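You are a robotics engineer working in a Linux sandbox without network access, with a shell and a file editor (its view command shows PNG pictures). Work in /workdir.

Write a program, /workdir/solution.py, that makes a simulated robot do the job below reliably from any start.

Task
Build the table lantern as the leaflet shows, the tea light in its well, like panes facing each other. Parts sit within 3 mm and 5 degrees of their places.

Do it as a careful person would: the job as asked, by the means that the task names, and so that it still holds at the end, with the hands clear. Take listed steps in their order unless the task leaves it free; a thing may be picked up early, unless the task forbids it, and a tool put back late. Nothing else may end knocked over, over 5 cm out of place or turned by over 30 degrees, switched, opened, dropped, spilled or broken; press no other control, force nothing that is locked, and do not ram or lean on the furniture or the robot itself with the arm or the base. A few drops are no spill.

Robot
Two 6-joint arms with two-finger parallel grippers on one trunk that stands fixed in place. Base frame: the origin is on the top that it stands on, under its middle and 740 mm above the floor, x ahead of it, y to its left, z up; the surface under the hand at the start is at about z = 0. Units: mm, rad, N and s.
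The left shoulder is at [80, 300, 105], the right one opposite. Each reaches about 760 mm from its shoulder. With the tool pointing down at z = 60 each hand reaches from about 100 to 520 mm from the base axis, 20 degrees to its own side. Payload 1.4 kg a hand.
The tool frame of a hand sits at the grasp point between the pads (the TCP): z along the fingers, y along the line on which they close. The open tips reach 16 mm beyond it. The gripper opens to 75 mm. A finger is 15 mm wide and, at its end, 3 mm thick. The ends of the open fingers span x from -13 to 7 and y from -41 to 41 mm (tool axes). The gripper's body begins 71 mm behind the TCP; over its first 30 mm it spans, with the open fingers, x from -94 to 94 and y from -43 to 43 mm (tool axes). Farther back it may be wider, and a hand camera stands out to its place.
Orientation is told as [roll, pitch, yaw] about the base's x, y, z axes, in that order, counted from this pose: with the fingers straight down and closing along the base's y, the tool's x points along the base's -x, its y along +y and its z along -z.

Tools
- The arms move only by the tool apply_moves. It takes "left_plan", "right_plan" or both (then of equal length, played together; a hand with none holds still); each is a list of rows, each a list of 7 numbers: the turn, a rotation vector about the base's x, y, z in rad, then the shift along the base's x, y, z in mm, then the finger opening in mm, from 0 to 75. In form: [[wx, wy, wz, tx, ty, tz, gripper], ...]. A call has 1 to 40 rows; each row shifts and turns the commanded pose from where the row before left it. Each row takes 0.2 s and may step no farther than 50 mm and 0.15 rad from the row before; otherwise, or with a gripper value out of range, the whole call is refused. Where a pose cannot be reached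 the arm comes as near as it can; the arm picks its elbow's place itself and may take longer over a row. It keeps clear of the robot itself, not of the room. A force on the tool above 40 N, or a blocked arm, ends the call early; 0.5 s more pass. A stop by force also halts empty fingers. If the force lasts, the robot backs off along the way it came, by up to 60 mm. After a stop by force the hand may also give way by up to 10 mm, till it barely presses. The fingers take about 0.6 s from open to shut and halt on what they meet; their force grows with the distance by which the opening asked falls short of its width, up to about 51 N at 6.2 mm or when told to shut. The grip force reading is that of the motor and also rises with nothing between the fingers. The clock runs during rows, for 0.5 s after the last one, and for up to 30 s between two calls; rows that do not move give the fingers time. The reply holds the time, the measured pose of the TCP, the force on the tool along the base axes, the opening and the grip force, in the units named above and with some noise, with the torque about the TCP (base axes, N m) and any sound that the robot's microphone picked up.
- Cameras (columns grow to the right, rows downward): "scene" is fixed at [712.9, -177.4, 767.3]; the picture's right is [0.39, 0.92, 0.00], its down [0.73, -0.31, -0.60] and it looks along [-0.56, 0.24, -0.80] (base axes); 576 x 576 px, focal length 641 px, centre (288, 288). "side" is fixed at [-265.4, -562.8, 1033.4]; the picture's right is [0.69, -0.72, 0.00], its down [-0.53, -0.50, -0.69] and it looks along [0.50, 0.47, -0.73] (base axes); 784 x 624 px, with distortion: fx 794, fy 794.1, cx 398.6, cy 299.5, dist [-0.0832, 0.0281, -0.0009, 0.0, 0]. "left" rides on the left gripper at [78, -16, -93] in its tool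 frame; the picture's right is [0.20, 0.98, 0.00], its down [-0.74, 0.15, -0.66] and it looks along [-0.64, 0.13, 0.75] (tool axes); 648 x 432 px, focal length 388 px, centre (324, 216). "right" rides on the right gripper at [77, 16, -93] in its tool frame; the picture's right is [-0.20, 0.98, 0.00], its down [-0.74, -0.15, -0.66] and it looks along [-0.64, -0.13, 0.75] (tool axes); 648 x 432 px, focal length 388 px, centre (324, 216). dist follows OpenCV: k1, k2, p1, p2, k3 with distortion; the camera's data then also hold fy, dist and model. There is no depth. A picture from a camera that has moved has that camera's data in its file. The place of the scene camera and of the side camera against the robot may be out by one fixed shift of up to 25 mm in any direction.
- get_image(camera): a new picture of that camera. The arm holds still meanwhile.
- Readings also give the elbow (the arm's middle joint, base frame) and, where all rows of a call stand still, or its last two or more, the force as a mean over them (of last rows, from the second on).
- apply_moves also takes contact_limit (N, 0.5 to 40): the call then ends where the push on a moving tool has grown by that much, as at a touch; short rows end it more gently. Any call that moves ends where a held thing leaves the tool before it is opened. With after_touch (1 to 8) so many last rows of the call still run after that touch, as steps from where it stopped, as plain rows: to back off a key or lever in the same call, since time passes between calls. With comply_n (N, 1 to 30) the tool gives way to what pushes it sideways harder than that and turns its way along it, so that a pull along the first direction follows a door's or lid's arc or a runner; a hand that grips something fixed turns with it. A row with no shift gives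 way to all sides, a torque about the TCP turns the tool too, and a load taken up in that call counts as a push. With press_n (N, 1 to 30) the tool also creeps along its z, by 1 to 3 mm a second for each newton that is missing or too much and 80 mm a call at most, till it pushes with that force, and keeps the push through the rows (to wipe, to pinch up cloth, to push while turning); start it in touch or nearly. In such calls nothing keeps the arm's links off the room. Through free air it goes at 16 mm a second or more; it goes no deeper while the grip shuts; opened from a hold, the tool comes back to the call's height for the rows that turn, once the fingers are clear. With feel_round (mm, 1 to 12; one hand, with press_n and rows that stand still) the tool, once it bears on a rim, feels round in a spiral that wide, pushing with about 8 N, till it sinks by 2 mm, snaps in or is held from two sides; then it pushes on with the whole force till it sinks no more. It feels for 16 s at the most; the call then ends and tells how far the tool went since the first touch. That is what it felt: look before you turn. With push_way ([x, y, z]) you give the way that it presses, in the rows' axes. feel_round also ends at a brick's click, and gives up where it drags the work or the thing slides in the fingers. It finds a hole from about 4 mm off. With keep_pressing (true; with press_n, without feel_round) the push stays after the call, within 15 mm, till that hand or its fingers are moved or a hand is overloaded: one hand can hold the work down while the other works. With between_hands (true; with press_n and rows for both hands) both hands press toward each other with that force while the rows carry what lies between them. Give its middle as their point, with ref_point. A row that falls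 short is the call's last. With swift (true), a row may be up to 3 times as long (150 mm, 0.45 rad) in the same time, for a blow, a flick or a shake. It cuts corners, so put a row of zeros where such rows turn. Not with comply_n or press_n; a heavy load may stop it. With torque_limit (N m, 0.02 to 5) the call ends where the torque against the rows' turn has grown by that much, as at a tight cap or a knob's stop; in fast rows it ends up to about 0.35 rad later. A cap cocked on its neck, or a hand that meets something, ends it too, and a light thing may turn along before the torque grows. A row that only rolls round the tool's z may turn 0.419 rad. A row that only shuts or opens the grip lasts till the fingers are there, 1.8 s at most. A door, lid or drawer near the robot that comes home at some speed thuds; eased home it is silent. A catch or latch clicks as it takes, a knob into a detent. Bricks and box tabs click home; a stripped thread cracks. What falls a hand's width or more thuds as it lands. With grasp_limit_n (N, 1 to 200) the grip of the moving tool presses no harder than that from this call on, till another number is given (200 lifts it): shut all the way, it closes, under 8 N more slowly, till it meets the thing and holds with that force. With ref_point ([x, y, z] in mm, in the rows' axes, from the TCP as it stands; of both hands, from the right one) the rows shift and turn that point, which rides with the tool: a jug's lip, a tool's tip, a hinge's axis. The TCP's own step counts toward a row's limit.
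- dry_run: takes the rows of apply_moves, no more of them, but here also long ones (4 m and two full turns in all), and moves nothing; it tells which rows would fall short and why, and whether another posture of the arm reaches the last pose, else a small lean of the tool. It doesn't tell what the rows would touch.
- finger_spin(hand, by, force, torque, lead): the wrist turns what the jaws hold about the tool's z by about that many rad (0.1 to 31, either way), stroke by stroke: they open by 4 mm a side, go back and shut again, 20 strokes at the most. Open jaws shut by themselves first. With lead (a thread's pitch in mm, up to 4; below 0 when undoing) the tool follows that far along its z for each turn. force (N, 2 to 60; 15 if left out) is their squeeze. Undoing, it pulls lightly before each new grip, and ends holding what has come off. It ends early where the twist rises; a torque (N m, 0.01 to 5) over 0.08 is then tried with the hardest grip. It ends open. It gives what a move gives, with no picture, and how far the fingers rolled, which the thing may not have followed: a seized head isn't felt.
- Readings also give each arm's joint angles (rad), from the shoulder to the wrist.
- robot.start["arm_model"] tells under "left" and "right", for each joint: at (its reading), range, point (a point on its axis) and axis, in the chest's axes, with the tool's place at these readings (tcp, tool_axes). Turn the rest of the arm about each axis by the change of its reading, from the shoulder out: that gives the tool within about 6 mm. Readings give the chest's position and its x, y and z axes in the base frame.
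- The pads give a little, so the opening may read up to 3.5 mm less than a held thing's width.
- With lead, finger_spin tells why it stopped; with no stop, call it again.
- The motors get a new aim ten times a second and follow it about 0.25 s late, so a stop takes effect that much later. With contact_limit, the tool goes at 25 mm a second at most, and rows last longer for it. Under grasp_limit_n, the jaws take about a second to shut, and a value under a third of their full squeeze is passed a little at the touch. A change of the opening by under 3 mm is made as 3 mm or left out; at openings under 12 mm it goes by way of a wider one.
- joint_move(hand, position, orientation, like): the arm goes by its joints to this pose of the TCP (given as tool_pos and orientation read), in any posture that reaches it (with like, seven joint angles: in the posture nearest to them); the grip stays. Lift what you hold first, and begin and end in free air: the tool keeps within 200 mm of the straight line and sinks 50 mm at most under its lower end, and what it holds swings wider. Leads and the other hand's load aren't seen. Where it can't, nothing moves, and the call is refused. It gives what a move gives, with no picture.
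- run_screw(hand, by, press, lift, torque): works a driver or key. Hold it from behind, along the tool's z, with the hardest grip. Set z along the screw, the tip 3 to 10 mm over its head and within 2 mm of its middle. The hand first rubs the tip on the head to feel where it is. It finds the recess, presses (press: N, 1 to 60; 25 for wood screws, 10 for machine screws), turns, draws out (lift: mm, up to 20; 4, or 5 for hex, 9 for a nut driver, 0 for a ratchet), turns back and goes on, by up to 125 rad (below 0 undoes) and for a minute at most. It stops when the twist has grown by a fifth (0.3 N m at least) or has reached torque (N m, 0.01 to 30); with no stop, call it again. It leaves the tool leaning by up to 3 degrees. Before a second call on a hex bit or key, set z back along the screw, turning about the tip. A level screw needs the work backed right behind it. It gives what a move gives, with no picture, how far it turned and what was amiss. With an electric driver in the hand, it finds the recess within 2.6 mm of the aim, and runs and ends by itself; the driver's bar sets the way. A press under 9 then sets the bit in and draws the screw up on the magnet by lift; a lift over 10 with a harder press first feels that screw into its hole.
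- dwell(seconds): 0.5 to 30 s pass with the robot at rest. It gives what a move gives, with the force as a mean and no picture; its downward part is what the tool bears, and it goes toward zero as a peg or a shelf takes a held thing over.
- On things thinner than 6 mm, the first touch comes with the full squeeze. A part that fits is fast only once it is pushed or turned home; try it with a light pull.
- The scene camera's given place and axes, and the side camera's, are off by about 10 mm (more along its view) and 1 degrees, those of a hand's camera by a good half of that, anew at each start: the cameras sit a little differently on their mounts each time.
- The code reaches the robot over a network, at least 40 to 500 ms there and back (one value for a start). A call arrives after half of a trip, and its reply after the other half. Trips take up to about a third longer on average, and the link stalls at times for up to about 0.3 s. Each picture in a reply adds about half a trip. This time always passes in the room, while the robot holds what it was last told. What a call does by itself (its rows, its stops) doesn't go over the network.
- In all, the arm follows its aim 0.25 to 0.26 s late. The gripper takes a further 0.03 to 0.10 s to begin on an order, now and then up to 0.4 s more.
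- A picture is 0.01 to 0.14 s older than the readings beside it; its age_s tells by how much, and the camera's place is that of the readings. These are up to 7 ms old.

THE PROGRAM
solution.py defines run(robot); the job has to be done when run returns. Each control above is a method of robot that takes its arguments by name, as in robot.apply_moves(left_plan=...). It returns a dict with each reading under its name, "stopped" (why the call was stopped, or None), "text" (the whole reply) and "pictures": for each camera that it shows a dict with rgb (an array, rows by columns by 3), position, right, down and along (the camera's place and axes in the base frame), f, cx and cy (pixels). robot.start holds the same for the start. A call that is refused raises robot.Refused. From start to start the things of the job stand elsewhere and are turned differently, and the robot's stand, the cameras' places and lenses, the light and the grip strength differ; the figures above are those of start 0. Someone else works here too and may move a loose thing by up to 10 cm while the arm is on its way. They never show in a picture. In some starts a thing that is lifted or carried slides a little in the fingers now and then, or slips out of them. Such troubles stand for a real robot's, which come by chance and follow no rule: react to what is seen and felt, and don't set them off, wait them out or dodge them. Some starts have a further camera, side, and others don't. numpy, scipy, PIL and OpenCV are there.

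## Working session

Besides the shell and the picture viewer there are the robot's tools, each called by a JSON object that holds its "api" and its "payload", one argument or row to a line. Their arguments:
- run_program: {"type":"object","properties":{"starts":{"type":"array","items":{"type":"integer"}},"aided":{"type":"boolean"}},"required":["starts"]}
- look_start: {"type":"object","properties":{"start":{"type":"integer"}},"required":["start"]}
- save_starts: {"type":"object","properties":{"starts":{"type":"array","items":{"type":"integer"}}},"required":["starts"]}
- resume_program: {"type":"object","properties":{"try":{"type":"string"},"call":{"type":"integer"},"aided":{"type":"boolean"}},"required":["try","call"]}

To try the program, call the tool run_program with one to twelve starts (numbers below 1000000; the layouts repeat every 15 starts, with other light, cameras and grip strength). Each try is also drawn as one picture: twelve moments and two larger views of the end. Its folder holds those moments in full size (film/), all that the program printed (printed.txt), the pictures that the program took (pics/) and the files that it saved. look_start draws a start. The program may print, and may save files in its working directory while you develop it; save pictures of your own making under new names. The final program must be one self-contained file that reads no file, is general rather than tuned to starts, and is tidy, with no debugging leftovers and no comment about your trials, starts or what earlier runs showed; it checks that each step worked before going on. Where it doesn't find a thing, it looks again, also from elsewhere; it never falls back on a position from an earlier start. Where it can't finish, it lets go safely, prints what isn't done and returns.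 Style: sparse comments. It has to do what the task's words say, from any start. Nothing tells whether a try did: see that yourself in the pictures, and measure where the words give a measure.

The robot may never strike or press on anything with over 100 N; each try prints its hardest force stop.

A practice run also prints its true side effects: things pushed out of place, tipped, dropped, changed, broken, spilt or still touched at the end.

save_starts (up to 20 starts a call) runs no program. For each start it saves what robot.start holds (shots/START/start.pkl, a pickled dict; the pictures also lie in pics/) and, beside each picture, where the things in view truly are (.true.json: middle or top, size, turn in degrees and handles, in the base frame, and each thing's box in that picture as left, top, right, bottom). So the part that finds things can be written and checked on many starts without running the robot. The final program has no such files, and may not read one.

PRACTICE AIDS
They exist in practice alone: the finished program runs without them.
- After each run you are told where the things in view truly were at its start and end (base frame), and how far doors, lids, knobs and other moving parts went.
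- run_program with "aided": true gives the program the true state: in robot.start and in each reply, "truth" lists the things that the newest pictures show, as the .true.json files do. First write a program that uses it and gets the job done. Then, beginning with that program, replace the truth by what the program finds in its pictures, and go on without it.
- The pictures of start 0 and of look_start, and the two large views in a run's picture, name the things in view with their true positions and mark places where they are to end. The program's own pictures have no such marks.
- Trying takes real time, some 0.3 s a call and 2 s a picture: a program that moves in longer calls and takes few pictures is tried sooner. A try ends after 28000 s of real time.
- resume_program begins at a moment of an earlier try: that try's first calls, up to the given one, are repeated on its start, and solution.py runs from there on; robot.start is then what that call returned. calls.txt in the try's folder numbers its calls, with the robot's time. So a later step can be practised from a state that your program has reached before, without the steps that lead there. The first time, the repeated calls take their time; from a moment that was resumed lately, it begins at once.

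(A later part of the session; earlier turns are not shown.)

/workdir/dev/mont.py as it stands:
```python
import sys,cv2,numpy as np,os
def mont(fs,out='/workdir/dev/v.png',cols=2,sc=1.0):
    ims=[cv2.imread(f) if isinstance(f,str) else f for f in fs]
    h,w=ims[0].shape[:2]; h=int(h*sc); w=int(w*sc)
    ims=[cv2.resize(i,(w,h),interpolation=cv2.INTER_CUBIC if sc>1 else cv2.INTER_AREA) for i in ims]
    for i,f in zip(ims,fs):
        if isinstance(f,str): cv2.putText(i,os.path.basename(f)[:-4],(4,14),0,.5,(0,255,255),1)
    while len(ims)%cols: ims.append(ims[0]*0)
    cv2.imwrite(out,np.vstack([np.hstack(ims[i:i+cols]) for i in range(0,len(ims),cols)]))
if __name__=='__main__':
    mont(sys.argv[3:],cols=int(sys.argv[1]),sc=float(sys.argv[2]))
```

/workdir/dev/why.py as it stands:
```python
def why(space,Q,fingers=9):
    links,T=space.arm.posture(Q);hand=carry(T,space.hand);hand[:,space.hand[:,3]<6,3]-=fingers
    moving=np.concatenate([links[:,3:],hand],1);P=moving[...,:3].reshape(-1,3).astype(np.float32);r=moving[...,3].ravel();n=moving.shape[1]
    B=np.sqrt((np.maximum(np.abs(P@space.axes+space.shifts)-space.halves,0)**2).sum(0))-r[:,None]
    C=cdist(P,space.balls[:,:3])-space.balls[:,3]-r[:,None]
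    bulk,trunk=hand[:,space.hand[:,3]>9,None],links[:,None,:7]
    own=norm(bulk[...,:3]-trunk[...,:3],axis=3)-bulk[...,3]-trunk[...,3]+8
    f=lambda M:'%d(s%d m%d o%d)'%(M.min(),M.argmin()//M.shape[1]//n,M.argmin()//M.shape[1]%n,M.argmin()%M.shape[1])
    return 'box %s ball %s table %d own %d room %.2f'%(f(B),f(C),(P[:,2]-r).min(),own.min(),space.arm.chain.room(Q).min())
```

```bash
cd /workdir/dev && cat src/h_view.py src/i_world.py
```

```text
# ---------------------------------------------------------------- seeing

ON_TABLE = spread((0.05, 0.05, 5), (7, 7, 0.05))
SWINGS = (-70, -55, -40, -26, -13, 13, 26, 40, 55, 70)
GRID_STEP = 4.0
GRID = np.stack(np.meshgrid(np.arange(-40, 700, GRID_STEP), np.arange(-520, 520, GRID_STEP), indexing="ij"), -1)


def in_axes(cov, T):
    """The covariance of a motion, as it acts on something that rides at T."""
    return adjoint(inv(T)) @ cov @ adjoint(inv(T)).T


class Links:
    """An arm's links, as something that hides things."""

    def __init__(self, balls):
        self.balls = balls

    def hides(self, eye, P, grow):
        rays, centres = P - eye, self.balls[:, :3] - eye
        along, length = rays @ centres.T, (rays * rays).sum(1)[:, None]
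        t = np.clip(along / length, 0, 1)
        return ((centres * centres).sum(1) - 2 * t * along + t * t * length < (self.balls[:, 3] + grow) ** 2).any(1)


def unhidden(eye, P, blockers):
    keep = np.arange(len(P))
    for shape, T, grow in blockers:
        keep = keep[~shape.hides(apply(inv(T), eye), apply(inv(T), P[keep]), grow)]
    return keep


@functools.cache
def footprints(kind, rest):
    """For each turn on the table: the pose, and masks of the part and of a band around it."""
    cells = np.stack(np.meshgrid(*[np.arange(-36, 37) * GRID_STEP] * 2, [-1.0], indexing="ij"), -1).reshape(-1, 3)
    masks = []
    for yaw in np.arange(0, 360 / (1 if tilt_of(kind.rests[rest]) else len(kind.turns)), 10):
        T = place(yaw=yaw * DEG) @ kind.rests[rest]
        inside = kind.shape.hides(apply(inv(T), UP * 1e5), apply(inv(T), cells)).reshape(73, 73).astype(np.float32)
        band = cv2.dilate(inside, np.ones((11, 11))) - cv2.dilate(inside, np.ones((3, 3)))
        masks.append((T, inside / max(inside.sum(), 1), band / max(band.sum(), 1)))
    return masks


class View:
    """One picture from a hand camera, and what it tells about the parts."""

    def __init__(self, world, arm):
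        self.world, self.belief, self.arm, self.picture = world, world.belief, arm, arm.picture()

    def blockers(self, but=None):
        own = hand_shape(round(self.arm.gap)), self.arm.hand.pose(), 1.0
        return [own] + self.world.blockers(but, self.world.other(self.arm))

    def colours(self, P, but=None):
        """Which of the points are in sight, and their colours."""
        camera = self.arm.camera.pose()
        C = apply(inv(camera), P)
        seen = np.flatnonzero(self.picture.shows(C))
        seen = seen[unhidden(camera[:3, 3], P[seen], self.blockers(but))]
        columns, rows = self.picture.project(C[seen]).round().astype(int).T
        return seen, self.picture.rgb[rows, columns]

    def match(self, part, extra=0.0, slide=0.0, swing=0.0):
        """Matches a part where it should be, or where it is after a slide and a swing in the fingers."""
        back, H = inv(self.arm.camera.pose()), part.seen_from(self.arm.camera)[1]
        pad = part.parent.pose() @ place(*PAD) if swing else place()
        T = back @ place(z=-slide) @ pad @ nudge([0, swing * DEG, 0, 0, 0, 0]) @ inv(pad) @ part.pose()
        blockers = [(shape, back @ U, grow) for shape, U, grow in self.blockers(part)]
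        cov = H @ self.belief.cov @ H.T + spread(0.1, 0.2) + extra
        if part.kind in (STAR, HEART) and abs(part.votes) < 25:
            star, heart = (Match(self.picture, kind.shape, T, cov, blockers) for kind in (STAR, HEART))
            part.votes += (star.support - heart.support) * (max(star.share, heart.share) > 0.6)
            part.kind = STAR if part.votes > 0 else HEART
        return Match(self.picture, part.kind.shape, T, cov, blockers)

    def fuse(self, body, match):
        T, H = body.seen_from(self.arm.camera)
        share = np.linalg.inv(np.eye(6) + match.info @ spread(0.06, 0.12))
        self.belief.fuse(H, share @ match.info, share @ (match.drive - match.info @ between(match.T, T)))

    def find_fingers(self):
        """The open fingers show how the camera sits on the hand."""
        T, H = self.arm.hand.seen_from(self.arm.camera)
        match = Match(self.picture, finger_outline(self.arm.gap), T, H @ self.belief.cov @ H.T, tries=600)
        if match.share > 0.6:
            self.fuse(self.arm.hand, match)
        return match.share > 0.6

    def track(self, part, wary):
        match = self.match(part)
        if match.size < 6:
            return
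        if wary or match.share < 0.6:
            slides = (0, 9, 18, 27) if part.held() else (0,)
            guesses = [self.match(part, part.unrest, slide) for slide in slides]
            if part.held() and match.share < 0.45 and max(guess.share for guess in guesses) < 0.6:
                swung = (self.match(part, part.unrest, slide, swing) for slide in (0, 14) for swing in SWINGS)
                guesses += [guess for guess in swung if guess.support > 25]
            wide = max(guesses, key=Match.score)
            if wide.share > 0.6 and wide.support > 12 and wide.score() > match.score() + 1.5 + match.support * (
                    0.03 if part.held() else 0.15):
                jump = between(part.seen_from(self.arm.camera)[0], wide.T)
                part.offset.loosen(part.unrest + np.outer(jump, jump))
                match = wide
                part.unsure |= distance(place(), nudge(jump)) > 4
        if match.share > 0.55 and (match.support > 12 or not part.lost):
            self.fuse(part, match)
            part.lost, part.misses = False, 0
            part.unsure &= part.parent is self.arm.hand
        elif match.size > 15 and match.share < 0.3:
            part.misses += 1
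            if not part.done or part.misses > 6:
                part.lost, part.done = True, False

    def spots(self, part):
        """Poses on the table that the colours speak for, the best first."""
        found = []
        for rest in range(len(part.kind.rests)):
            height = apply(part.kind.rests[rest], part.kind.shape.points)[:, 2].max()
            seen, colours = self.colours(np.c_[GRID.reshape(-1, 2), np.full(GRID.size // 2, min(0.6 * height, 12))])
            stuff, table = np.zeros((2, *GRID.shape[:2]), np.float32)
            stuff.flat[seen], table.flat[seen] = likeness(colours, part.kind.shape.stuff), likeness(colours, "table")
            if part.kind in (BASE, PANE_HOLDER):
                stuff.flat[seen] = np.maximum(stuff.flat[seen], likeness(colours, "red") + likeness(colours, "blue"))
            masks = footprints(part.kind, rest)
            scores = np.array([cv2.filter2D(stuff - table, -1, inside).clip(0) * cv2.filter2D(table, -1, band)
                               for _, inside, band in masks])
            best = scores.max(0)
            for cell in zip(*np.nonzero((best > 0.2) & (best == cv2.dilate(best, np.ones((9, 9)))))):
                found.append((best[cell], place(*GRID[cell]) @ masks[scores[:, *cell].argmax()][0], rest))
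        return sorted(found, key=lambda spot: -spot[0])[:3]

    def search(self, part):
        """Looks for a lost part, with whatever stands in it, all over the table."""
        before = part.parent, part.offset.value
        members = [other for other in self.world.parts if other.parent is part]
        best = 0.62, None, None
        for _, T, rest in self.spots(part):
            cov = in_axes(4 * ON_TABLE, part.kind.rests[rest])
            if members:
                T = max(T @ part.kind.turns, key=lambda U: U[:3, 0] @ before[1][:3, 0])
            part.parent, part.offset.value, part.lost = None, T, False
            match = self.match(part, cov)
            part.offset.value = self.arm.camera.pose() @ match.T
            matches = [self.match(each) for each in [part] + members]
            share = sum(m.support for m in matches) / (sum(m.size for m in matches) + 1)
            whole = self.picture.shows(apply(match.T, part.kind.shape.points)).mean() > 0.6
            if whole and min(share, matches[0].share) > best[0]:
                best = share, part.offset.value, rest
            part.parent, part.offset.value, part.lost = *before, True
        _, T, rest = best
        if T is not None:
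            upright = T @ inv(part.kind.rests[rest])
            part.parent, part.offset.value, part.lost = None, T, False
            part.unrest = in_axes(ON_TABLE, part.kind.rests[rest])
            match = self.match(part)
            level = place(*upright[:2, 3], yaw=yaw_of(upright)) @ part.kind.rests[rest]
            part.offset.reset(level, in_axes(spread((0.1, 0.1, 20), (60, 60, 0.1)), part.kind.rests[rest]))
            self.fuse(part, match)
            part.seat = Seat(None, level, 0)


# ---------------------------------------------------------------- the work table

TALLEST = 150.0
PATCHES = [(400, 210), (330, 40), (200, -20), (170, -160), (470, 80), (430, 370), (260, -320), (90, -100)]


class World:
    """The arms and the parts, as far as they are known."""

    def __init__(self, robot):
        self.belief = belief = Belief()
        self.arms = [Arm(robot, belief, side) for side in HANDS]
        self.parts = [Part(belief, kind) for kind in (FRAME, ROOF, BASE, POST_HOLDER, PANE_HOLDER, LIGHT)]
        self.frame, self.roof, self.base, post_holder, pane_holder, self.light = self.parts
        posts = [Part(belief, POST, Seat(post_holder, place(*corner * 32, 11), TENON),
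                      spread((0.4, 0.4, 1.5), (0.5, 0.5, 0.2))) for corner in CORNERS]
        self.panes = [Part(belief, STAR, Seat(pane_holder, place(0, y, 10), 14),
                           spread((2.5, 0.3, 0.7), (1, 0.6, 0.2))) for y in (-67.5, -22.5, 22.5, 67.5)]
        self.parts += posts + self.panes
        self.far_side = 470.0
        self.floor = TALLEST

    def other(self, arm):
        return self.arms[arm is self.arms[0]]

    def blockers(self, but, arm, q=None):
        """What may hide a part: the other parts and an arm."""
        links, T = arm.posture(arm.q if q is None else q)
        parts = [(part.kind.shape, part.pose(), 0.8) for part in self.parts if part is not but and not part.root().lost]
        return [(Links(links), place(), 0), (hand_shape(round(arm.gap), tuple(arm.mount[:3, 3])), T, 2.0), *parts]

    def hand(self, arm, gap=None):
        """The balls of a gripper and its load, or of the empty gripper at the given gap."""
        loads = [carry(part.offset.value, part.kind.shape.balls) for part in self.parts if part.parent is arm.hand]
        return np.vstack([arm.gripper(arm.gap)] + loads) if gap is None else arm.gripper(gap)

    def balls(self, arm, q, hand):
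        links, T = arm.posture(q)
        return np.concatenate([links + [0, 0, 0, 6], carry(T, hand)], -2).reshape(-1, 4)

    def space(self, arm, gap=None, but=None, alone=False, also=()):
        boxes = [(part.pose() @ place(*middle), half) for part in self.parts for middle, half in part.kind.shape.boxes
                 if part is not but and not part.held()]
        # The leaflet stands behind the kit and slopes away.
        boxes.append((pose(rot([0, 0.4, 0]), [self.far_side, 0, 0]) @ place(200, 0, 150), (200, 340, 160)))
        other = self.other(arm)
        balls = [MAST, arm.plate, other.plate, *also, self.balls(other, other.q, self.hand(other))[:2 if alone else None]]
        return Space(arm, self.hand(arm, gap), boxes, np.vstack(balls), self.floor)

    def look(self, arm, wary=()):
        """Updates all parts in sight; the wary ones may well have shifted."""
        view = View(self, arm)
        for part in sorted(self.parts, key=lambda part: (part.root() is not part, part in wary)):
            part.offset.loosen(part.unrest * 0.01 ** 2)
            if part.root() is part or not part.root().lost:
                view.track(part, part in wary)
        for part in self.parts:
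            if part.lost and not part.held():
                view.search(part)

    def view(self, arm, points, distance, steep, across=None, blockers=None, also=()):
        """Takes a camera to where it sees the points well, if possible across another line of sight."""
        count, target, mount = 12000, points.mean(0), arm.camera.offset.value
        x, y, _ = target - arm.chain.foot
        heading, lean, roll, far = RNG.uniform([-1.7, -0.6, -2, 0.8], [1.7, 1.2, 2, 2], (count, 4)).T
        R = tool_axes(np.arctan2(y, x) + heading, lean, roll)
        sight = R @ mount[:3, :3] @ [0.02, -0.17, 0.985]
        tools = pose(R, target - sight * far[:, None] * distance - R @ mount[:3, 3])
        Q = arm.solve(tools)
        cost = 2 * np.abs(np.arcsin(-sight[:, 2]) - steep * DEG) + 2 * np.abs(far - 1) + stride(Q - arm.q) / 1500
        if across is not None:
            cost += 1.5 * (sight[:, :2] @ across[:2] / norm(across[:2]) / norm(sight[:, :2], axis=1)) ** 2
        lowest = carry(tools, np.array([[0, 0, 16, 0], [*mount[:3, 3], 30]])) @ [0, 0, 1, -1]
        order = np.flatnonzero((arm.chain.room(Q) > 0.1) & (lowest.min(1) > max(self.floor, 45) + MARGIN))
        order, space, free = order[np.argsort(cost[order])], self.space(arm, also=also), []
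        for batch in np.split(order, np.arange(200, len(order), 200)):
            if len(batch) and len(free) < 50:
                free += list(batch[space.clearance(Q[batch]) > MARGIN + 4])[:50]
        blockers = blockers or self.blockers(None, self.other(arm))
        for k in free:
            camera = tools[k] @ mount
            shown = points[arm.lens.shows(apply(inv(camera), points), 15)]
            fingers = hand_shape(round(arm.gap)), tools[k], 1.0
            cost[k] -= 5 * len(unhidden(camera[:3, 3], shown, blockers + [fingers])) / len(points)
        for k in sorted(free, key=lambda k: cost[k])[:3]:
            with contextlib.suppress(Failed):
                return self.space(arm).travel(Q[k])
        raise Failed(f"the {arm.side} camera can't get a view")

    def park(self, arm):
        x, y, _ = arm.chain.foot
        self.space(arm).travel(arm.solve(pose(tool_axes(np.sign(y) * 0.4, 0.4), [x + 290, 1.4 * y, 240])))

    def rise(self, arm):
        """Straight up, till the hand is above everything."""
        T = arm.hand.pose()
        x, y, _ = T[:3, 3] - arm.chain.foot
        leans = rot(np.outer([0.28, 0.0, 0.5], [y, -x, 0]) / np.hypot(x, y))
        Q = arm.solve(pose(leans @ T[:3, :3], [*T[:2, 3], TALLEST + 45]))
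        if T[2, 3] < TALLEST + 35:
            self.space(arm).travel(Q[np.minimum(arm.chain.room(Q), 0.05).argmax()])

    def scan(self, arm, spot, wary=()):
        with contextlib.suppress(Failed):
            self.park(self.other(arm))
        with contextlib.suppress(Failed):
            self.view(arm, lattice((80, 80, 0), 54) + spot, RNG.uniform(280, 330), RNG.uniform(48, 62))
            arm.fingers(OPEN)
            self.look(arm, wary)

    def survey(self):
        """Finds all parts, and with them the errors of both arms."""
        for arm in self.arms:
            self.rise(arm)
            arm.fingers(OPEN)
            self.park(arm)
        for arm in self.arms:
            if not any(View(self, arm).find_fingers() for _ in range(3)):
                raise Failed(f"the {arm.side} camera doesn't show its fingers")
            for x, y in PATCHES[:4]:
                self.scan(arm, (x, y * np.sign(arm.chain.foot[1]), 20))
        self.find(self.parts)
        for arm in self.arms[::-1] * 2:
            if np.diff(sorted(pane.votes for pane in self.panes))[1] < 12:
                self.scan(arm, self.panes[0].root().middle())
        for pane, kind in zip(sorted(self.panes, key=lambda pane: pane.votes), (HEART, HEART, STAR, STAR)):
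            pane.kind, pane.votes = kind, np.inf
        for unknown in self.belief.unknowns:
            unknown.loosen(unknown.prior * 0.04 ** 2)

    def find(self, needed):
        """Looks for missing parts where they last were, then all over the table."""
        for part, arm in itertools.product(self.parts, self.arms * 2):
            if part.parent is arm.hand and (part.lost or part.unsure):
                with contextlib.suppress(Failed):
                    across = part.middle() - arm.camera.pose()[:3, 3]
                    self.view(self.other(arm), part.points(), 260, RNG.uniform(20, 40), across, self.blockers(part, arm))
                    self.look(self.other(arm), [part])
        eyes = [arm for arm in self.arms if all(part.parent is not arm.hand for part in self.parts)]
        last = [part.middle() for part in self.parts if part.lost and part.middle()[2] > 0][:2]
        tour = [(arm, spot) for spot in last for arm in sorted(eyes, key=lambda arm: norm(arm.chain.foot - spot))]
        tour += [(arm, (x, y * np.sign(arm.chain.foot[1]), 20)) for arm in eyes * 2 for x, y in PATCHES]
        for arm, spot in tour:
            if any(part.lost and not part.held() for part in self.parts):
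                self.floor = TALLEST
                with contextlib.suppress(Failed):
                    self.rise(arm)
                    self.rise(self.other(arm))
                self.scan(arm, spot)
        self.floor = -50.0
        self.far_side = max(part.points()[:, 0].max() for part in self.parts if part.parent is None) + 15
        for part in needed:
            if part.missing():
                raise Failed(f"can't find the {part.kind.name}")
```

```bash
cd /workdir/dev && cat src/j_build.py src/k_build.py; cat debug.py p6.py 2>/dev/null || ls . src
```

```text
# ---------------------------------------------------------------- planning holds

BACK = place(z=-48)
HAND_OVER = 0.8
SLIDES = (0, 5, 10, 16, 24, 34, 48)


def apart(first, second):
    return (cdist(first[:, :3], second[:, :3]) - first[:, 3:] - second[:, 3]).min()


class Planner(World):
    def merits(self, arm, part, T, grasps, height, lows=(0,)):
        """For each lowest height, turn and grasp: how well the arm holds the part from there up, above pose T."""
        tools = T @ part.kind.turns[:, None] @ grasps
        merit = np.full((len(lows), *tools.shape[:2]), -np.inf)
        space = self.space(arm, part.kind.opening, but=part, alone=True)
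        space.hand = np.vstack([space.hand, arm.gripper(part.kind.width)])
        for k, low in enumerate(lows):
            stages = [place(z=z) @ tools for z in (low, (low + height) / 2, height)]
            Q = arm.solve(np.array(stages + [stages[0] @ BACK]))
            room = np.minimum(arm.chain.room(Q).min(0), 0.3)
            ease = -0.06 / np.maximum(room, 1e-3) - low / 15
            for index in zip(*np.nonzero((room > 0.01) & (merit.max(0) < ease - 0.25))):
                clear = space.clearance(Q[:, *index], fingers=9).min()
                if clear > 4:
                    merit[k, *index] = ease[index] - 4 / (min(clear, 20) - 3)
        return merit

    def seat_merits(self, arm, part, seat, grasps):
        """Where a post is in the fingers' way, a pane may slide down the last of its grooves by itself."""
        lows = SLIDES if seat.mouth > SLIDES[-1] else (0,)
        return self.merits(arm, part, seat.pose(), grasps, seat.mouth + HOVER, lows)

    def choose(self, part, seat):
        """The arm and the grasp to take a part with."""
        kind, plans = part.kind, []
        for arm in self.arms:
            merit = self.merits(arm, part, part.pose(), kind.grasps, max(LIFT, part.seat.way_out(part)))[0] - kind.costs
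            for grip in (grip for user, grip in part.tried if user is arm):
                alike = norm(((kind.turns[:, None] @ kind.grasps - grip) @ [60, 0, -60, 1]), axis=-1) < 40
                merit -= 0.05 + 0.2 * alike
            usable = np.isfinite(merit.max(0))
            if usable.any():
                holds = kind.turns[merit.argmax(0)] @ kind.grasps
                plans.append((*self.plan(arm, part, holds[usable], merit.max(0)[usable], seat)[:2], arm))
        merit, grip, arm = max(plans, key=lambda plan: plan[0], default=(-np.inf, None, None))
        if merit == -np.inf:
            raise Failed(f"no hold takes the {kind.name} to its seat")
        part.tried.append((arm, grip))
        return arm, grip

    def plan(self, arm, part, holds, merits, seat):
        """The best way to the seat from one of the holds: its merit, the hold, and the hand-over if it takes one."""
        kind, taker = part.kind, self.other(arm)
        direct = merits + self.seat_merits(arm, part, seat, holds).max((0, 1))
        if direct.max() < merits.max() - HAND_OVER - 0.5:
            onward = self.seat_merits(taker, part, seat, kind.grasps).max((0, 1)) - kind.costs - HAND_OVER
            grips = [(onward[g], turn @ kind.grasps[g]) for g in np.argsort(-onward)[:70] for turn in kind.turns]
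            giving = carry(holds, arm.gripper(kind.opening))
            pairs = []
            for merit, grip in grips:
                taking = carry(grip, taker.gripper(kind.opening))
                for h in np.flatnonzero(merits + merit > direct.max()):
                    if (gap := apart(giving[h], taking)) > 8:
                        pairs.append((merits[h] + merit - 6 / min(gap, 25), holds[h], grip))
            for merit, hold, grip in sorted(pairs, key=lambda pair: -pair[0])[:60:3]:
                if merit > direct.max() and (q := self.meeting(arm, part, hold, grip)) is not None:
                    return merit, hold, (q, grip)
        return direct.max(), holds[direct.argmax()], None

    def meeting(self, giver, part, hold, grip):
        """Joint angles at which to offer a part to the other hand, or None."""
        kind, taker, count = part.kind, self.other(giver), 6000
        axes = tool_axes(*RNG.uniform([-2.5, 0, -1.5], [2.5, 1.5, 1.5], (count, 3)).T)
        tools = pose(axes, RNG.uniform([170, -100, 150], [400, 100, 320], (count, 3)))
        Q = [arm.solve(np.array([T, T @ BACK])) for arm, T in ((giver, tools), (taker, tools @ inv(hold) @ grip))]
        room = np.minimum(giver.chain.room(Q[0]), taker.chain.room(Q[1])).min(0)
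        spaces = [self.space(arm, kind.opening, but=part, alone=True) for arm in (giver, taker)]
        spaces[0].hand = np.vstack([spaces[0].hand, carry(inv(hold), kind.shape.balls)])
        for k in np.argsort(-room)[:min(60, (room > 0.12).sum())]:
            links = [self.balls(space.arm, q[:, k], space.hand[:2]) for space, q in zip(spaces, Q)]
            if min(apart(*links), *(space.clearance(q[:, k]).min() for space, q in zip(spaces, Q))) > MARGIN + 5:
                return Q[0][0, k]
        return None


# ---------------------------------------------------------------- building

IN_FINGERS = spread((0.5, 6, 0.5), (4, 0.3, 5))
PADS_KNOW = np.linalg.inv(spread((0.5, 90, 0.5), (100, 0.3, 100)))
IN_SEAT = spread((2.5, 2.5, 1.5), (3, 3, 4))
IN_SOCKET = spread((0.08, 0.08, 1.2), (0.2, 0.2, 0.2))
TRIES = 7
STEPS = [(LIGHT, WELL_DEPTH, [place(z=BASE_TOP - WELL_DEPTH)]),
         (POST, TENON, [place(*corner * PITCH, BASE_TOP - TENON) for corner in CORNERS]),
         (STAR, POST_LENGTH - TENON, [place(0, y, BASE_TOP) for y in (-PITCH, PITCH)]),
         (HEART, POST_LENGTH - TENON, [place(x, 0, BASE_TOP, np.pi / 2) for x in (-PITCH, PITCH)]),
         (FRAME, TENON, [place(z=SHOULDER)]),
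         (ROOF, PLUG, [place(z=SHOULDER + FRAME_HEIGHT - PLUG)])]


class Builder(Planner):
    def holder(self, part):
        return next((arm for arm in self.arms if part.parent is arm.hand), None)

    def make_way(self, arm, Q):
        """Parks the other arm if it is where this one is going."""
        other = self.other(arm)
        if apart(self.balls(arm, Q, self.hand(arm)), self.balls(other, other.q, self.hand(other))) < 2 * MARGIN:
            self.park(other)

    def reach(self, arm, target, eyes, watch):
        """Takes the hand to a pose that goes with a part, with a halt on the way to see that nothing has moved."""
        for short in (130, 0):
            goal = target()
            self.space(arm).travel(arm.solve(goal), short)
            for eye in eyes:
                if eye is arm or eye.lens.shows(apply(inv(eye.camera.pose()), self.base.middle()), -60):
                    self.look(eye, watch)
            if any(part.missing() for part in watch if part) or distance(goal, target()) > 12:
                raise Failed("something isn't where it was")

    def take(self, arm, part, grip):
        """Shuts the fingers on a part."""
        kind = part.kind
        arm.fingers(kind.opening)
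        self.reach(arm, lambda: part.pose() @ grip @ BACK, [arm], [part])
        goal = part.pose() @ grip
        arm.glide(goal @ place(z=-16))
        self.look(arm, [part])
        if part.missing() or norm(between(goal, part.pose() @ grip)[3:]) > 8:
            arm.glide(arm.hand.pose() @ BACK)
            raise Failed(f"the {kind.name} isn't where it was")
        for _ in range(5):
            arm.glide(part.pose() @ grip, 4)
            if (np.abs(between(part.pose() @ grip, arm.hand.pose())[3:]) < (1.2, 0.6, 1)).all():
                break
        if distance(part.pose() @ grip, arm.hand.pose()) < 5:
            arm.relax()
            arm.fingers(0.0, grasp_limit_n=kind.force)
        if not kind.fills(arm.gap):
            arm.fingers(arm.opening or min(max(kind.opening, arm.gap + 12), OPEN))
            arm.glide(arm.hand.pose() @ BACK)
            self.look(arm, [part])
            raise Failed(f"the fingers missed the {kind.name}")
        part.root().offset.loosen(part.root().unrest * 0.1 ** 2)
        part.move_to(arm.hand)
        part.unrest = in_axes(IN_FINGERS, part.offset.value)
        part.offset.loosen(in_axes(spread((3, 1.5, 3), (1, 2, 1)), part.offset.value))
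        # The pads square and centre the part between them.
        held, H = part.seen_from(arm.hand)
        self.belief.fuse(adjoint(held) @ H, PADS_KNOW, -PADS_KNOW @ between(place(), held @ grip))

    def check_hold(self, arm, part):
        if not part.kind.fills(arm.gap):
            raise Failed(f"the {part.kind.name} has left the fingers")
        part.offset.loosen(part.unrest * 0.05 ** 2)
        self.look(arm, [part])
        if part.lost:
            raise Failed(f"the {part.kind.name} has shifted in the fingers")

    def lift(self, arm, part, seat):
        """Draws a part straight out of a seat, if it is in it."""
        for _ in range(3):
            if seat.offset_of(part)[0] < 40 and seat.way_out(part) > 8:
                arm.glide(place(z=seat.way_out(part)) @ arm.hand.pose(), 5)
                self.check_hold(arm, part)

    def hand_over(self, giver, part, q, grip):
        taker = self.other(giver)
        self.make_way(giver, q)
        self.space(giver).travel(q)
        self.check_hold(giver, part)
        self.take(taker, part, grip)
        giver.fingers(part.kind.opening)
        giver.glide(giver.hand.pose() @ BACK)
        self.check_hold(taker, part)
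        return taker

    def square_posts(self, touched=False):
        """A post gives way while it is touched, and stands square on its shoulders again afterwards."""
        for post in self.parts:
            if post.kind is POST and post.done:
                post.offset.reset(post.seat.offset, IN_SOCKET + touched * spread((0.6, 0.6, 1), 0))

    def insert(self, arm, part, seat, low):
        """Lines the part up over its seat and lowers it to a height; where it catches, lifts it and tries anew."""
        eye, mouth = self.other(arm), seat.mouth

        def steer(height, aside):
            arm.glide(place(*aside, height) @ seat.pose() @ inv(part.offset.value), 4)
            return seat.offset_of(part)

        def watch():
            self.square_posts(seat.offset_of(part)[1] < mouth and part.kind in (STAR, HEART, FRAME))
            self.look(eye, [seat.body, part])
            self.check_hold(arm, part)
            if seat.body and seat.body.lost or seat.offset_of(part)[0] > 20:
                raise Failed(f"the {part.kind.name} isn't over its seat")
            return seat.offset_of(part)

        start = mouth + 3.5
        for attempt in range(8):
            aside = RNG.normal(0, 0.15 * attempt, 2)
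            for k in range(8):
                miss, height = steer(start, aside)
                if k in (0, 2):
                    miss, height = watch()
                if k and miss < 0.9 + norm(aside) and abs(height - start) < 2:
                    break
            stalls = 0
            while stalls < 2 and height > (low + 1.5 if low else -0.5):
                step = 5 if height > mouth - 22 else np.clip((height - low) / 2, 5, 18)
                before, height = height, steer(max(height - step, low or -2.0), aside * (height > mouth - 14))[1]
                stalls = stalls + 1 if before - height < 0.7 else 0
            seat.jolt(0.1)
            arm.unsettle(0.3)
            height = watch()[1]
            if height < low + (max(2.5, 0.3 * mouth) if attempt else 1.8):
                return
            start = min(height + 8 + 2 * attempt, mouth + 3.5)
        raise Failed(f"the {part.kind.name} doesn't go in")

    def release(self, arm, part, seat):
        arm.relax()
        arm.fingers(part.kind.opening)
        self.leave(part, seat)
        arm.glide(arm.hand.pose() @ BACK)
        self.square_posts()

    def leave(self, part, seat):
        """The part is out of the fingers, and sinks into this seat."""
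        part.move_to(seat.body)
        part.seat, part.unrest = seat, IN_SEAT
        part.offset.loosen(IN_SEAT * 0.2 ** 2 + spread(0, UP * seat.offset_of(part)[1]))
        part.offset.value[2, 3] = seat.offset[2, 3]
        seat.jolt(0.05)

    def deliver(self, arm, part, seat):
        kind = part.kind
        meeting = self.plan(arm, part, inv(part.offset.value)[None], np.zeros(1), seat)[2]
        if meeting:
            arm = self.hand_over(arm, part, *meeting)
        eye, grip = self.other(arm), inv(part.offset.value)
        merit = self.seat_merits(arm, part, seat, grip)
        if merit.max() == -np.inf:
            raise BadHold(f"the {kind.name} can't be seated as it is held")
        slide, turn, _ = np.unravel_index(merit.argmax(), merit.shape)
        seat = Seat(seat.body, seat.offset @ kind.turns[turn], seat.mouth)
        stages = [place(z=z) @ seat.pose() for z in (0, seat.mouth, seat.mouth + HOVER)]
        Q = arm.solve(stages @ grip)
        self.make_way(arm, Q)
        self.reach(arm, lambda: place(z=seat.mouth + HOVER) @ seat.pose() @ inv(part.offset.value),
                   [eye, arm], [seat.body, part])
        foot = apply(stages[1], lattice(kind.shape.points.max(0) * [1, 1, 0] + [0, 0, 6], 25) + UP * 7)
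        blockers = self.blockers(part, arm, Q[1])
        eye.fingers(OPEN)
        self.view(eye, foot, 200, 30, (stages[1] - arm.camera.pose())[:3, 3], blockers,
                  [self.balls(arm, Q, self.hand(arm)) + [0, 0, 0, 10]])
        for camera in (eye, arm):
            self.look(camera, [seat.body, part])
        self.insert(arm, part, seat, SLIDES[slide])
        self.release(arm, part, seat)
        for camera in (arm, eye):
            self.look(camera, [part])

    def seated(self, part):
        """Whether the part sits in its place in the lantern; in doubt, it is looked at from elsewhere."""
        for arm in self.arms:
            if part.seat.body is not self.base or not part.missing() and part.seat.holds(part):
                break
            part.offset.loosen(IN_SEAT * 0.3 ** 2)
            self.scan(arm, part.middle(), [part])
        return part.seat.body is self.base and not part.missing() and part.seat.holds(part)

    def fill(self, part, seat):
        """Takes a part from wherever it is to its seat."""
        self.find([part, self.base])
        if not part.held():
            if self.seated(part):
                return
            arm, grip = self.choose(part, seat)
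            tool = part.pose() @ grip
            self.make_way(arm, arm.solve(np.array([tool, place(z=part.seat.way_out(part) + 60) @ tool])))
            self.take(arm, part, grip)
        for through in (part.seat, seat):
            self.lift(self.holder(part), part, through)
        self.find([part])
        try:
            if not part.kind.is_firm(inv(part.offset.value)):
                raise BadHold(f"the {part.kind.name} hangs by its edge")
            self.deliver(self.holder(part), part, seat)
        except BadHold:
            self.deliver(self.holder(part), part, part.seat)
            raise
        if not self.seated(part):
            raise Failed(f"the {part.kind.name} isn't seated")

    def recover(self, part, seat):
        """A part that has left the fingers is looked for below where it was."""
        arm = self.holder(part)
        if arm:
            with contextlib.suppress(Failed):
                arm.relax()
            if not part.kind.fills(arm.gap):
                below = min(part.seat, seat, key=lambda seat: norm((seat.pose() - part.pose())[:2, 3]))
                if norm((below.pose() - part.pose())[:2, 3]) > 15:
                    below = Seat(None, place(*part.middle()[:2]), 0)
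                self.leave(part, below)
                part.lost = True
                with contextlib.suppress(Failed):
                    arm.fingers(part.kind.opening)
                    arm.glide(arm.hand.pose() @ BACK)

    def pair_up(self):
        """Each part with its seat, in the leaflet's order: near parts first, into the far seats."""
        for kind, mouth, offsets in STEPS:
            parts = [part for part in self.parts if part.kind is kind]
            foot = min((arm.chain.foot for arm in self.arms), key=lambda foot: norm(foot - parts[0].middle()))
            seats = [Seat(self.base, offset, mouth) for offset in offsets]
            yield from zip(sorted(parts, key=lambda part: norm(part.middle() - foot)),
                           sorted(seats, key=lambda seat: -norm(seat.pose()[:3, 3] - foot)))

    def build(self):
        self.survey()
        jobs, failures = dict(self.pair_up()), []
        while part := next((part for part in jobs if not part.done), None):
            try:
                self.fill(part, jobs[part])
                part.done = True
                self.square_posts()
            except Failed:
                self.recover(part, jobs[part])
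                failures.append(part)
                if failures.count(part) == TRIES:
                    raise

    def finish(self):
        """Puts down what is still held, takes both hands away and tells what isn't done."""
        for part in self.parts:
            if arm := self.holder(part):
                with contextlib.suppress(Failed):
                    self.deliver(arm, part, part.seat)
        for arm in self.arms * 2:
            with contextlib.suppress(Failed):
                self.park(arm)
        left = [part.kind.name for part in self.parts if part.kind.width and not part.done]
        print("Not in place: " + ", ".join(left) if left else "The lantern is built.")


# ---- development only
import pickle, time, os, traceback
np.set_printoptions(precision=2, suppress=True, linewidth=220)
U6 = np.r_[[DEG] * 3, 1, 1, 1]
TN = {'lantern base': 'base', 'top frame': 'top frame', 'lantern roof': 'roof', 'post holder': 'post holder', 'pane holder': 'pane holder', 'battery tea light': 'tea light', 'grooved post': 'post', 'star pane': 'star pane', 'heart pane': 'heart pane'}
class DBG:
    jobs = None; n = 0; calls = 0; clock = 0; truth = None; t0 = time.time(); f = None; world = None
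def log(*a):
    if DBG.f is None: DBG.f = open('log.txt', 'w'); os.makedirs('ov', exist_ok=True)
    print('[%d %.0fs]' % (DBG.calls, DBG.clock), *a, file=DBG.f, flush=True)
class Tap:
    def __init__(s, robot): s.robot = robot; s.start = robot.start; s.Refused = robot.Refused
    def __getattr__(s, name):
        def f(**kw):
            r = getattr(s.robot, name)(**kw); DBG.calls += 1; DBG.clock = r.get('clock', DBG.clock); DBG.last = r
            if name == 'get_image':
                DBG.truth = r.get('truth'); os.makedirs('st', exist_ok=True)
                pickle.dump({k: dict(p, truth=DBG.truth, rgb=cv2.imencode('.png', np.asarray(p['rgb']))[1]) for k, p in r['pictures'].items()}, open('st/p%03d.pkl' % DBG.calls, 'wb'))
            else:
                odd = {k: v for k, v in r.items() if not k.startswith(('left_', 'right_', 'chest')) and 'joints allow' not in k and not k.startswith(('stops so', 'stopped in', 'head pan')) and k not in ('clock', 'text', 'pictures', 'truth') and v}
                if odd: log('REPLY', odd)
            return r
        return f
def wrap(cls, name, after=None, before=None):
    g = getattr(cls, name)
    def f(self, *a, **k):
        c = before(self, *a, **k) if before else None
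        try: r = g(self, *a, **k)
        except Failed as e:
            if not hasattr(e, 'told'): e.told = 1; log('  FAILED in', name, e)
            raise
        if after: after(self, r, c, *a, **k)
        return r
    setattr(cls, name, f)
def _vinit(v, r, c, *a): v.ms = {}; v.notes = []; DBG.view = v
wrap(View, '__init__', _vinit)
wrap(View, 'match', lambda v, r, c, part, *a: v.ms.setdefault(part, r))
def _fuse0(v, body, m):
    v.ms[body] = m; T, H = body.seen_from(v.arm.camera); d = between(T, m.T)
    S = H @ v.belief.cov @ H.T + spread(.06, .12); chi = d @ np.linalg.solve(np.eye(6) + m.info @ S, m.info @ d)
    nm = body.kind.name[:6] if hasattr(body, 'kind') else 'fingers'
    v.notes.append('%s %.2f/%d' % (nm, m.share, m.size) + (' chi%d %s' % (chi, (d / U6).round(1)) if chi > 20 else ''))
wrap(View, 'fuse', None, _fuse0)
def _look(w, r, c, arm, wary=()):
    v = DBG.view; pic = v.picture; sc = 2
    im = cv2.resize(np.clip(255 * (pic.rgb[..., ::-1] / 255) ** .8, 0, 255).astype('uint8'), None, fx=sc, fy=sc, interpolation=cv2.INTER_CUBIC)
    for m in v.ms.values():
        if not hasattr(m, 'edges'): continue
        e = m.edges
        for u, a, l, f in zip(pic.project(apply(m.T, e.P)), e.along, e.length, m.fit):
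            q = [tuple((((u + s * a * min(l, 30) * .25) + .5) * sc * 16 - 8).astype(int).tolist()) for s in (-1, 1)]
            cv2.line(im, *q, (0, 255, 0) if f > .4 else (255, 255, 0) if f > .15 else (0, 0, 255), 1, cv2.LINE_AA, 4)
    bad = ['!%s %.2f/%d' % (p.kind.name[:6], m.share, m.size) for p, m in v.ms.items() if hasattr(p, 'kind') and m.size > 6 and m.share < .55]
    log('look', arm.side, '; '.join(v.notes + bad), 'LOST:' * any(p.lost for p in w.parts), *[p.kind.name for p in w.parts if p.lost])
    cv2.imwrite('ov/%03d.jpg' % DBG.calls, im)
wrap(World, 'look', _look)
def _trav0(s, goal, *a): return time.time(), DBG.clock
wrap(Space, 'travel', lambda s, r, c, goal, *a: log('travel', s.arm.side, s.arm.hand.pose()[:3, 3].round(), 'q', goal, 'lead', (s.arm.lead() * 1000).round(), 'rt %.1f dt %.1f' % (time.time() - c[0], DBG.clock - c[1])), _trav0)
wrap(World, 'view')
def _gl(arm, r, c, goal, *a, **k):
    T = arm.hand.pose(); log('  glide', arm.side, 'z %.1f' % T[2, 3], 'err', (T - goal)[:3, 3].round(1), (rotvec(T[:3, :3] @ goal[:3, :3].T) / DEG).round(1), 'lead', (arm.lead() * 1000).round(), 'F', DBG.last.get(arm.side + '_force'), 'gap', arm.gap)
wrap(Arm, 'glide', _gl)
wrap(Arm, 'fingers', lambda arm, r, c, o, **k: log('fingers', arm.side, o, '->', arm.gap, DBG.last.get(arm.side + '_grasp_force'), 'moved', (arm.hand.pose() - c[0])[:3, 3].round(1)) if c[1] != DBG.calls else 0, lambda arm, *a, **k: (arm.hand.pose(), DBG.calls))
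def dump(w):
    for p in w.parts:
        T = p.pose(); H = p.slope(); log('   ', p.kind.name, p.middle().round(1), 'yaw %.1f tilt %.1f' % (yaw_of(T) / DEG, tilt_of(T) / DEG), 'lost' * bool(p.lost))
    for a in w.arms: log('   ', a.side, (a.joints.value.reshape(4, 6) / DEG).round(2).tolist(), between(place(*a.chain.foot), a.stand.pose()) / U6)
def state(w):
    bodies = w.parts + [a.hand for a in w.arms]
    return dict(cov=w.belief.cov.copy(), values=[u.value.copy() for u in w.belief.unknowns], far=w.far_side, jobs=DBG.jobs, floor=w.floor,
        parts=[(p.kind.name, bodies.index(p.parent) if p.parent else None, {k: v if k != 'seat' else (v.body and bodies.index(v.body), v.offset, v.mouth) for k, v in vars(p).items() if k not in ('kind', 'parent', 'belief', 'offset', 'tried')}) for p in w.parts],
        arms=[{k: v for k, v in vars(a).items() if isinstance(v, (np.ndarray, float, int))} for a in w.arms])
def restore(w, s):
    bodies = w.parts + [a.hand for a in w.arms]; kinds = {k.name: k for k in globals().values() if isinstance(k, Kind)}
    w.belief.cov = s['cov'].copy(); w.far_side = s['far']; DBG.jobs = s['jobs']; w.floor = s['floor']
    for u, v in zip(w.belief.unknowns, s['values']): u.value = v
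    for p, (k, i, d) in zip(w.parts, s['parts']): p.kind = kinds[k]; p.parent = None if i is None else bodies[i]; vars(p).update(d); p.seat = Seat(p.seat[0] and bodies[p.seat[0]], *p.seat[1:])
    for a, d in zip(w.arms, s['arms']): vars(a).update(d)
def _save(w, *a, **k):
    os.makedirs('st', exist_ok=True); pickle.dump(state(w), open('st/%03d.pkl' % (DBG.calls + 1), 'wb'))
wrap(World, 'look', None, _save)
def _ch(w, r, c, part, seat):
    arm, g = r; T = part.pose() @ g
    log('CHOOSE', part.kind.name, arm.side, 'pad', apply(g, PAD).round(), 'lean %.0f' % (np.arccos(-T[2, 2]) / DEG), 'seat', seat.offset[:3, 3], 'rt %.1f' % (time.time() - c))
wrap(Planner, 'choose', _ch, lambda *a: time.time())
wrap(Builder, 'check_hold', lambda w, r, c, arm, part: log('  hold: pad', apply(inv(part.offset.value), PAD).round(1), 'up in tool', (np.arcsin(part.offset.value[:2, 2]) / DEG).round(1)))
wrap(Builder, 'insert', lambda w, r, c, arm, part, seat, low: log('INSERTED', np.round(seat.offset_of(part), 1), 'low', low))
def _del(w, r, c, arm, part, seat): log('DELIVERED', part.kind.name, (between(part.seat.turned_like(part), part.pose()) / U6).round(1), 'BACK' * (seat.body is not w.base))
wrap(Builder, 'deliver', _del)
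wrap(Builder, 'fill')
wrap(Builder, 'hand_over', None, lambda w, a, p, q, g: log('HANDOVER', q, apply(g, PAD).round()))
wrap(Builder, 'recover', lambda w, r, c, p, s: log('RECOVER', p.kind.name, 'held' * p.held(), 'lost' * bool(p.lost), truths(p.kind.name[-4:])))
def resumed(robot, run, call):
    import glob
    r, _, s = str(run).partition('.'); d = glob.glob('/workdir/runs/%03d_start%s' % (int(r), s or '*'))[0]
    tap = Tap(robot); tap.start = pickle.load(open(d + '/start.pkl', 'rb')); pickle.dump(tap.start, open('start.pkl', 'wb'))
    w = Builder(tap); restore(w, pickle.load(open(d + '/st/%03d.pkl' % (call + 1), 'rb'))); DBG.calls = call
    return w
def truths(*names):
    return [(t['name'][:9], t['centre'], t['yaw'], t['tilt']) for t in DBG.truth or [] if any(n in t['name'] for n in names)]
_pair = Builder.pair_up
def _pair_up(w):
    DBG.jobs = DBG.jobs or [(w.parts.index(p), s.offset, s.mouth) for p, s in _pair(w)]
    return [(w.parts[i], Seat(w.base, T, m)) for i, T, m in DBG.jobs]
Builder.pair_up = _pair_up
def play(w):
    for step in (w.build, w.finish):
        try: step()
        except Exception: log(traceback.format_exc()); print(traceback.format_exc().splitlines()[-1])
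    dump(w); print('rt %.0f' % (time.time() - DBG.t0))
def run(robot):
    pickle.dump(robot.start, open('start.pkl', 'wb'))
    play(Builder(Tap(robot)))
```

```bash
cd /workdir/dev && cat off.py ed.py lg.sh ev.sh res.sh; N=30 ./lg.sh 26.11 0 30
```

```text
exec(open('/workdir/dev/lib.py').read())
import os,sys,json,glob
os.makedirs('/tmp/off',exist_ok=True);sys.path.insert(0,'/workdir/dev');os.chdir('/tmp/off')
exec(open('/workdir/dev/debug.py').read())
from mont import mont
from common import load
def log(*a): print(*a)
os.makedirs('ov',exist_ok=True)
def rundir(n):
    r,_,s=str(n).partition('.');return glob.glob('/workdir/runs/%03d_start%s'%(int(r),s or '*'))[0]
def picdata(run,call):
    d=rundir(run);calls=[l for l in open(d+'/calls.txt')]
    return pickle.load(open(d+'/st/p%03d.pkl'%call,'rb'))
class Fake:
    Refused=Exception
    def __init__(s,start): s.start=start
    def get_image(s,camera): return {'pictures':s.pics}
def world(run,call):
    d=rundir(run);r=Fake(pickle.load(open(d+'/start.pkl','rb')));w=Builder(r);restore(w,pickle.load(open(d+'/st/%03d.pkl'%call,'rb')))
    f=d+'/st/p%03d.pkl'%call
    if os.path.exists(f):
        r.pics=pickle.load(open(f,'rb'))
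        for k,p in r.pics.items(): p['rgb']=cv2.imdecode(p['rgb'],1); w.eye=w.arms[HANDS.index(k)]
    return w
def zoom(w,v,part,centre,half,lines=(),size=420):
    T=inv(v.arm.camera.pose())@part.pose();pic=v.picture;C=apply(T,centre);c=pic.project(C);k=size/2/(half*pic.f/C[2])
    M=np.array([[k,0,size/2-k*c[0]],[0,k,size/2-k*c[1]]])
    im=cv2.warpAffine(np.clip(255*(pic.rgb[...,::-1]/255)**.8,0,255).astype('uint8'),M,(size,size),flags=cv2.INTER_CUBIC)
    for L,col in zip(lines,[(0,255,0),(255,0,0),(0,0,255),(255,255,0),(255,0,255)]):
        for u in pic.project(apply(T,L))*k+M[:,2]: cv2.circle(im,tuple((u*16).astype(int).tolist()),14,col,-1,cv2.LINE_AA,4)
    return im
exec(open('/workdir/dev/why.py').read())
def sub(f,a,b,n=1):
    p='/workdir/dev/'+(f if f.endswith('.py') else [x for x in __import__('glob').glob('src/%s_*.py'%f,root_dir='/workdir/dev')][0]);s=open(p).read()
    assert s.count(a)>=1 and (n==0 or s.count(a)==n),(f,a,s.count(a))
    open(p,'w').write(s.replace(a,b))
def cut(f,a,b,new):
    p='/workdir/dev/'+(f if f.endswith('.py') else [x for x in __import__('glob').glob('src/%s_*.py'%f,root_dir='/workdir/dev')][0]);s=open(p).read()
    i=s.index(a);j=s.index(b,i+1) if b else len(s)
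    open(p,'w').write(s[:i]+new+s[j:])
#!/bin/bash
# lg.sh run[.start] [from-call] [to-call] [grep -v pattern]
r=${1%.*}; s='*'; [[ $1 == *.* ]] && s=start${1#*.}
f=$(ls -d /workdir/runs/$(printf %03d $r)_$s | head -1)/log.txt
awk -v a=${2:-0} -v b=${3:-99999} '{ if (match($0,/^\[[0-9]+/)) c=substr($0,2,RLENGTH-1)+0; if (c>=a && c<=b) print }' $f | grep -v '^\[.*s\]     ' | grep -v '^    ' | grep -v "head pan" | grep -Ev "${4:-zzzz}" | sed 's/  */ /g; s/\[ /[/g; s/\. / /g; s/\.\]/]/g' | cut -c1-${W:-200} | head -${N:-70}
#!/bin/bash
# ev.sh run : events of all starts
for d in /workdir/runs/$(printf %03d $1)_start*; do echo == ${d##*start}; grep -E "REPLY|FAILED|HANDOVER|BACK" $d/log.txt | grep -v 'head pan' | sed 's/  */ /g' | cut -c1-${W:-150} | head -${N:-14}; done
#!/bin/bash
# res.sh run.start call : call+1 must be a look
cd /workdir/dev; printf "def run(robot):\n    w = resumed(robot, '$1', $2); w.survey = lambda: 0; play(w)\n" > p7.py; ./build.sh debug.py p7.py
[1 2s] travel left [395 296 191] q [-0.01 0.22 1.04 1.62 0.01 -0.01] lead [1 -7 -6 -3 1 0] rt 1.4 dt 1.9
[2 4s] travel left [352 418 238] q [0.39 0.05 1.07 1.61 -0 -0.01] lead [3 -9 1 -2 -1 0] rt 1.7 dt 2.5
[3 6s] travel right [395 -296 189] q [0.01 0.23 1.02 1.63 -0.01 -0.01] lead [0 -12 -6 -8 -0 2] rt 1.3 dt 2.1
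[4 9s] travel right [352 -418 238] q [-0.39 0.05 1.07 1.61 0 0.01] lead [-5 -12 8 -8 3 4] rt 1.9 dt 2.6
[6 11s] travel right [352 -418 238] q [-0.39 0.05 1.07 1.61 0.01 0.01] lead [-5 -12 8 -8 3 4] rt 0.0 dt 0.0
[7 16s] travel left [353 318 212] q [-0.09 -0.14 1.4 1.64 0 1.77] lead [-5 -7 7 -0 -1 9] rt 3.5 dt 5.9
[8 16s] look left top fr 0.66/63; post h 0.88/26 chi21 [-0 0.1 -0.1 0.2 -0.5 -4.4]; pane h 0.89/16; !roof 0.02/17; !base 0.16/34; !tea li 0.12/6 LOST: roof base tea light
[8 16s] travel right [352 -418 238] q [-0.39 0.05 1.07 1.61 0.01 0.01] lead [-5 -12 8 -8 3 4] rt 0.0 dt 0.0
[9 21s] travel left [294 168 202] q [-0.65 -0.11 1.38 1.65 0.02 1.17] lead [-1 6 -0 1 0 -1] rt 2.7 dt 4.9
[10 21s] look left post h 0.96/6; pane h 0.91/19; post 0.81/46; post 0.94/7; heart 0.83/9; star p 0.75/6; roof 0.72/12; base 0.94/72; !top fr 0.54/88 LOST: tea light
[10 21s] travel right [352 -418 238] q [-0.39 0.05 1.07 1.61 0.01 0.01] lead [-5 -12 8 -8 3 4] rt 0.0 dt 0.0
[11 26s] travel left [124 42 201] q [-1.08 -0.06 1.35 1.62 0.2 -0.62] lead [-5 1 -3 -5 5 -4] rt 2.9 dt 5.1
[12 26s] look left top fr 0.93/14; roof 0.71/45; base 0.92/36; post h 0.92/12; pane h 0.94/20; post 0.76/12; heart 0.78/11; star p 0.73/23; heart 0.86/17; star p 0.84/14; tea li 0.93/20 
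[12 26s] travel right [352 -418 238] q [-0.39 0.05 1.07 1.61 0.01 0.01] lead [-5 -12 8 -8 3 4] rt 0.0 dt 0.0
[13 33s] travel left [233 -47 203] q [-1.19 0.14 1.16 1.49 0.03 1.78] lead [-4 9 -7 -6 -4 2] rt 3.8 dt 6.3
[14 33s] look left roof 0.86/56; tea li 0.67/21 
[18 44s] travel left [353 419 238] q [0.42 0.08 1.02 1.61 -0 0.06] lead [2 -10 3 0 -2 -5] rt 6.4 dt 9.7
[19 48s] travel right [264 -236 205] q [0.1 -0.25 1.49 1.66 -0.21 0.25] lead [2 -4 8 2 -6 -2] rt 2.1 dt 3.2
[20 48s] look right base 0.93/13; pane h 0.95/32; heart 0.84/21; star p 0.75/13; heart 0.88/17; star p 0.76/28; !top fr 0.19/24 LOST: top frame
[20 48s] travel left [350 421 238] q [0.41 0.09 1.01 1.61 -0 0.06] lead [2 -10 3 0 -2 -5] rt 0.0 dt 0.0
[21 54s] travel right [312 -166 202] q [0.65 -0.05 1.33 1.6 -0.05 -1.28] lead [1 5 -4 -1 3 -8] rt 3.9 dt 6.5
[22 54s] look right top fr 0.83/23; roof 0.82/43; base 0.89/50 chi60 [-0.4 0.2 -0.2 0.6 -1.9 -2.2]; post h 0.69/10; pane h 0.95/12; tea li 0.86/11; post 0.56/38; heart 0.72/40; star p 0.83/32; !post 0
[22 54s] travel left [352 422 237] q [0.41 0.08 1.02 1.61 -0 0.05] lead [2 -10 3 0 -2 -5] rt 0.0 dt 0.0
[23 58s] travel right [146 -106 205] q [1.05 -0.18 1.42 1.67 -0.17 -0.04] lead [-0 -8 8 4 -6 0] rt 2.3 dt 3.9
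[24 58s] look right roof 0.87/41; base 0.89/45; post h 0.81/17; pane h 0.94/17; tea li 0.84/19; post 0.69/22; post 0.79/40; post 0.74/39; post 0.57/39; heart 0.91/9; star p 0.76/29 
[24 58s] travel left [353 419 237] q [0.42 0.08 1.02 1.61 -0 0.06] lead [2 -10 3 0 -2 -5] rt 0.0 dt 0.0
[25 62s] travel right [143 30 225] q [1.01 0.25 1.02 1.61 -0.58 0.56] lead [-4 8 -5 -3 -10 4] rt 2.2 dt 3.6
[26 62s] look right roof 0.95/8; base 0.92/21; post h 0.86/20; tea li 0.91/18; post 0.70/15; post 0.79/34; post 0.66/18 
[26 62s] CHOOSE tea light left pad [0 0 13] lean 10 seat [0 0 16] rt 0.2
[27 67s] travel right [352 -417 239] q [-0.35 0.06 1.05 1.59 -0 -0.05] lead [-4 -9 7 -6 6 -4] rt 3.3 dt 5.4
```

View /workdir/start0/pics/000_scene.png

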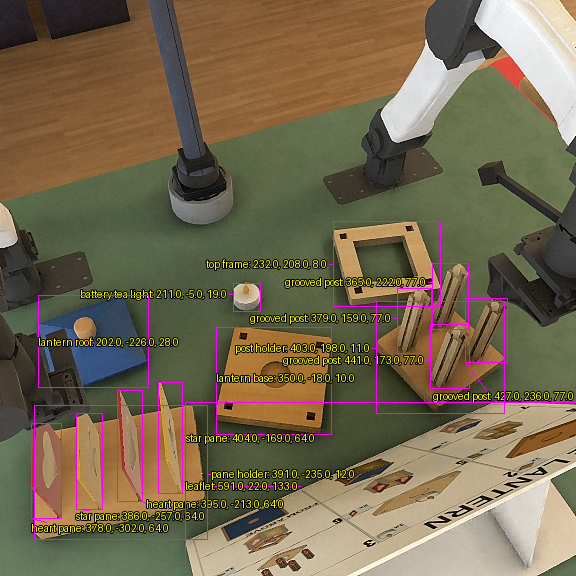

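```bash
cd /workdir/dev && python3 mont.py 2 0.5 ../runs/026_start11/ov/008.jpg ../runs/026_start11/ov/010.jpg ../runs/026_start11/ov/022.jpg ../runs/026_start20/ov/010.jpg
```

```text
(no output)
```

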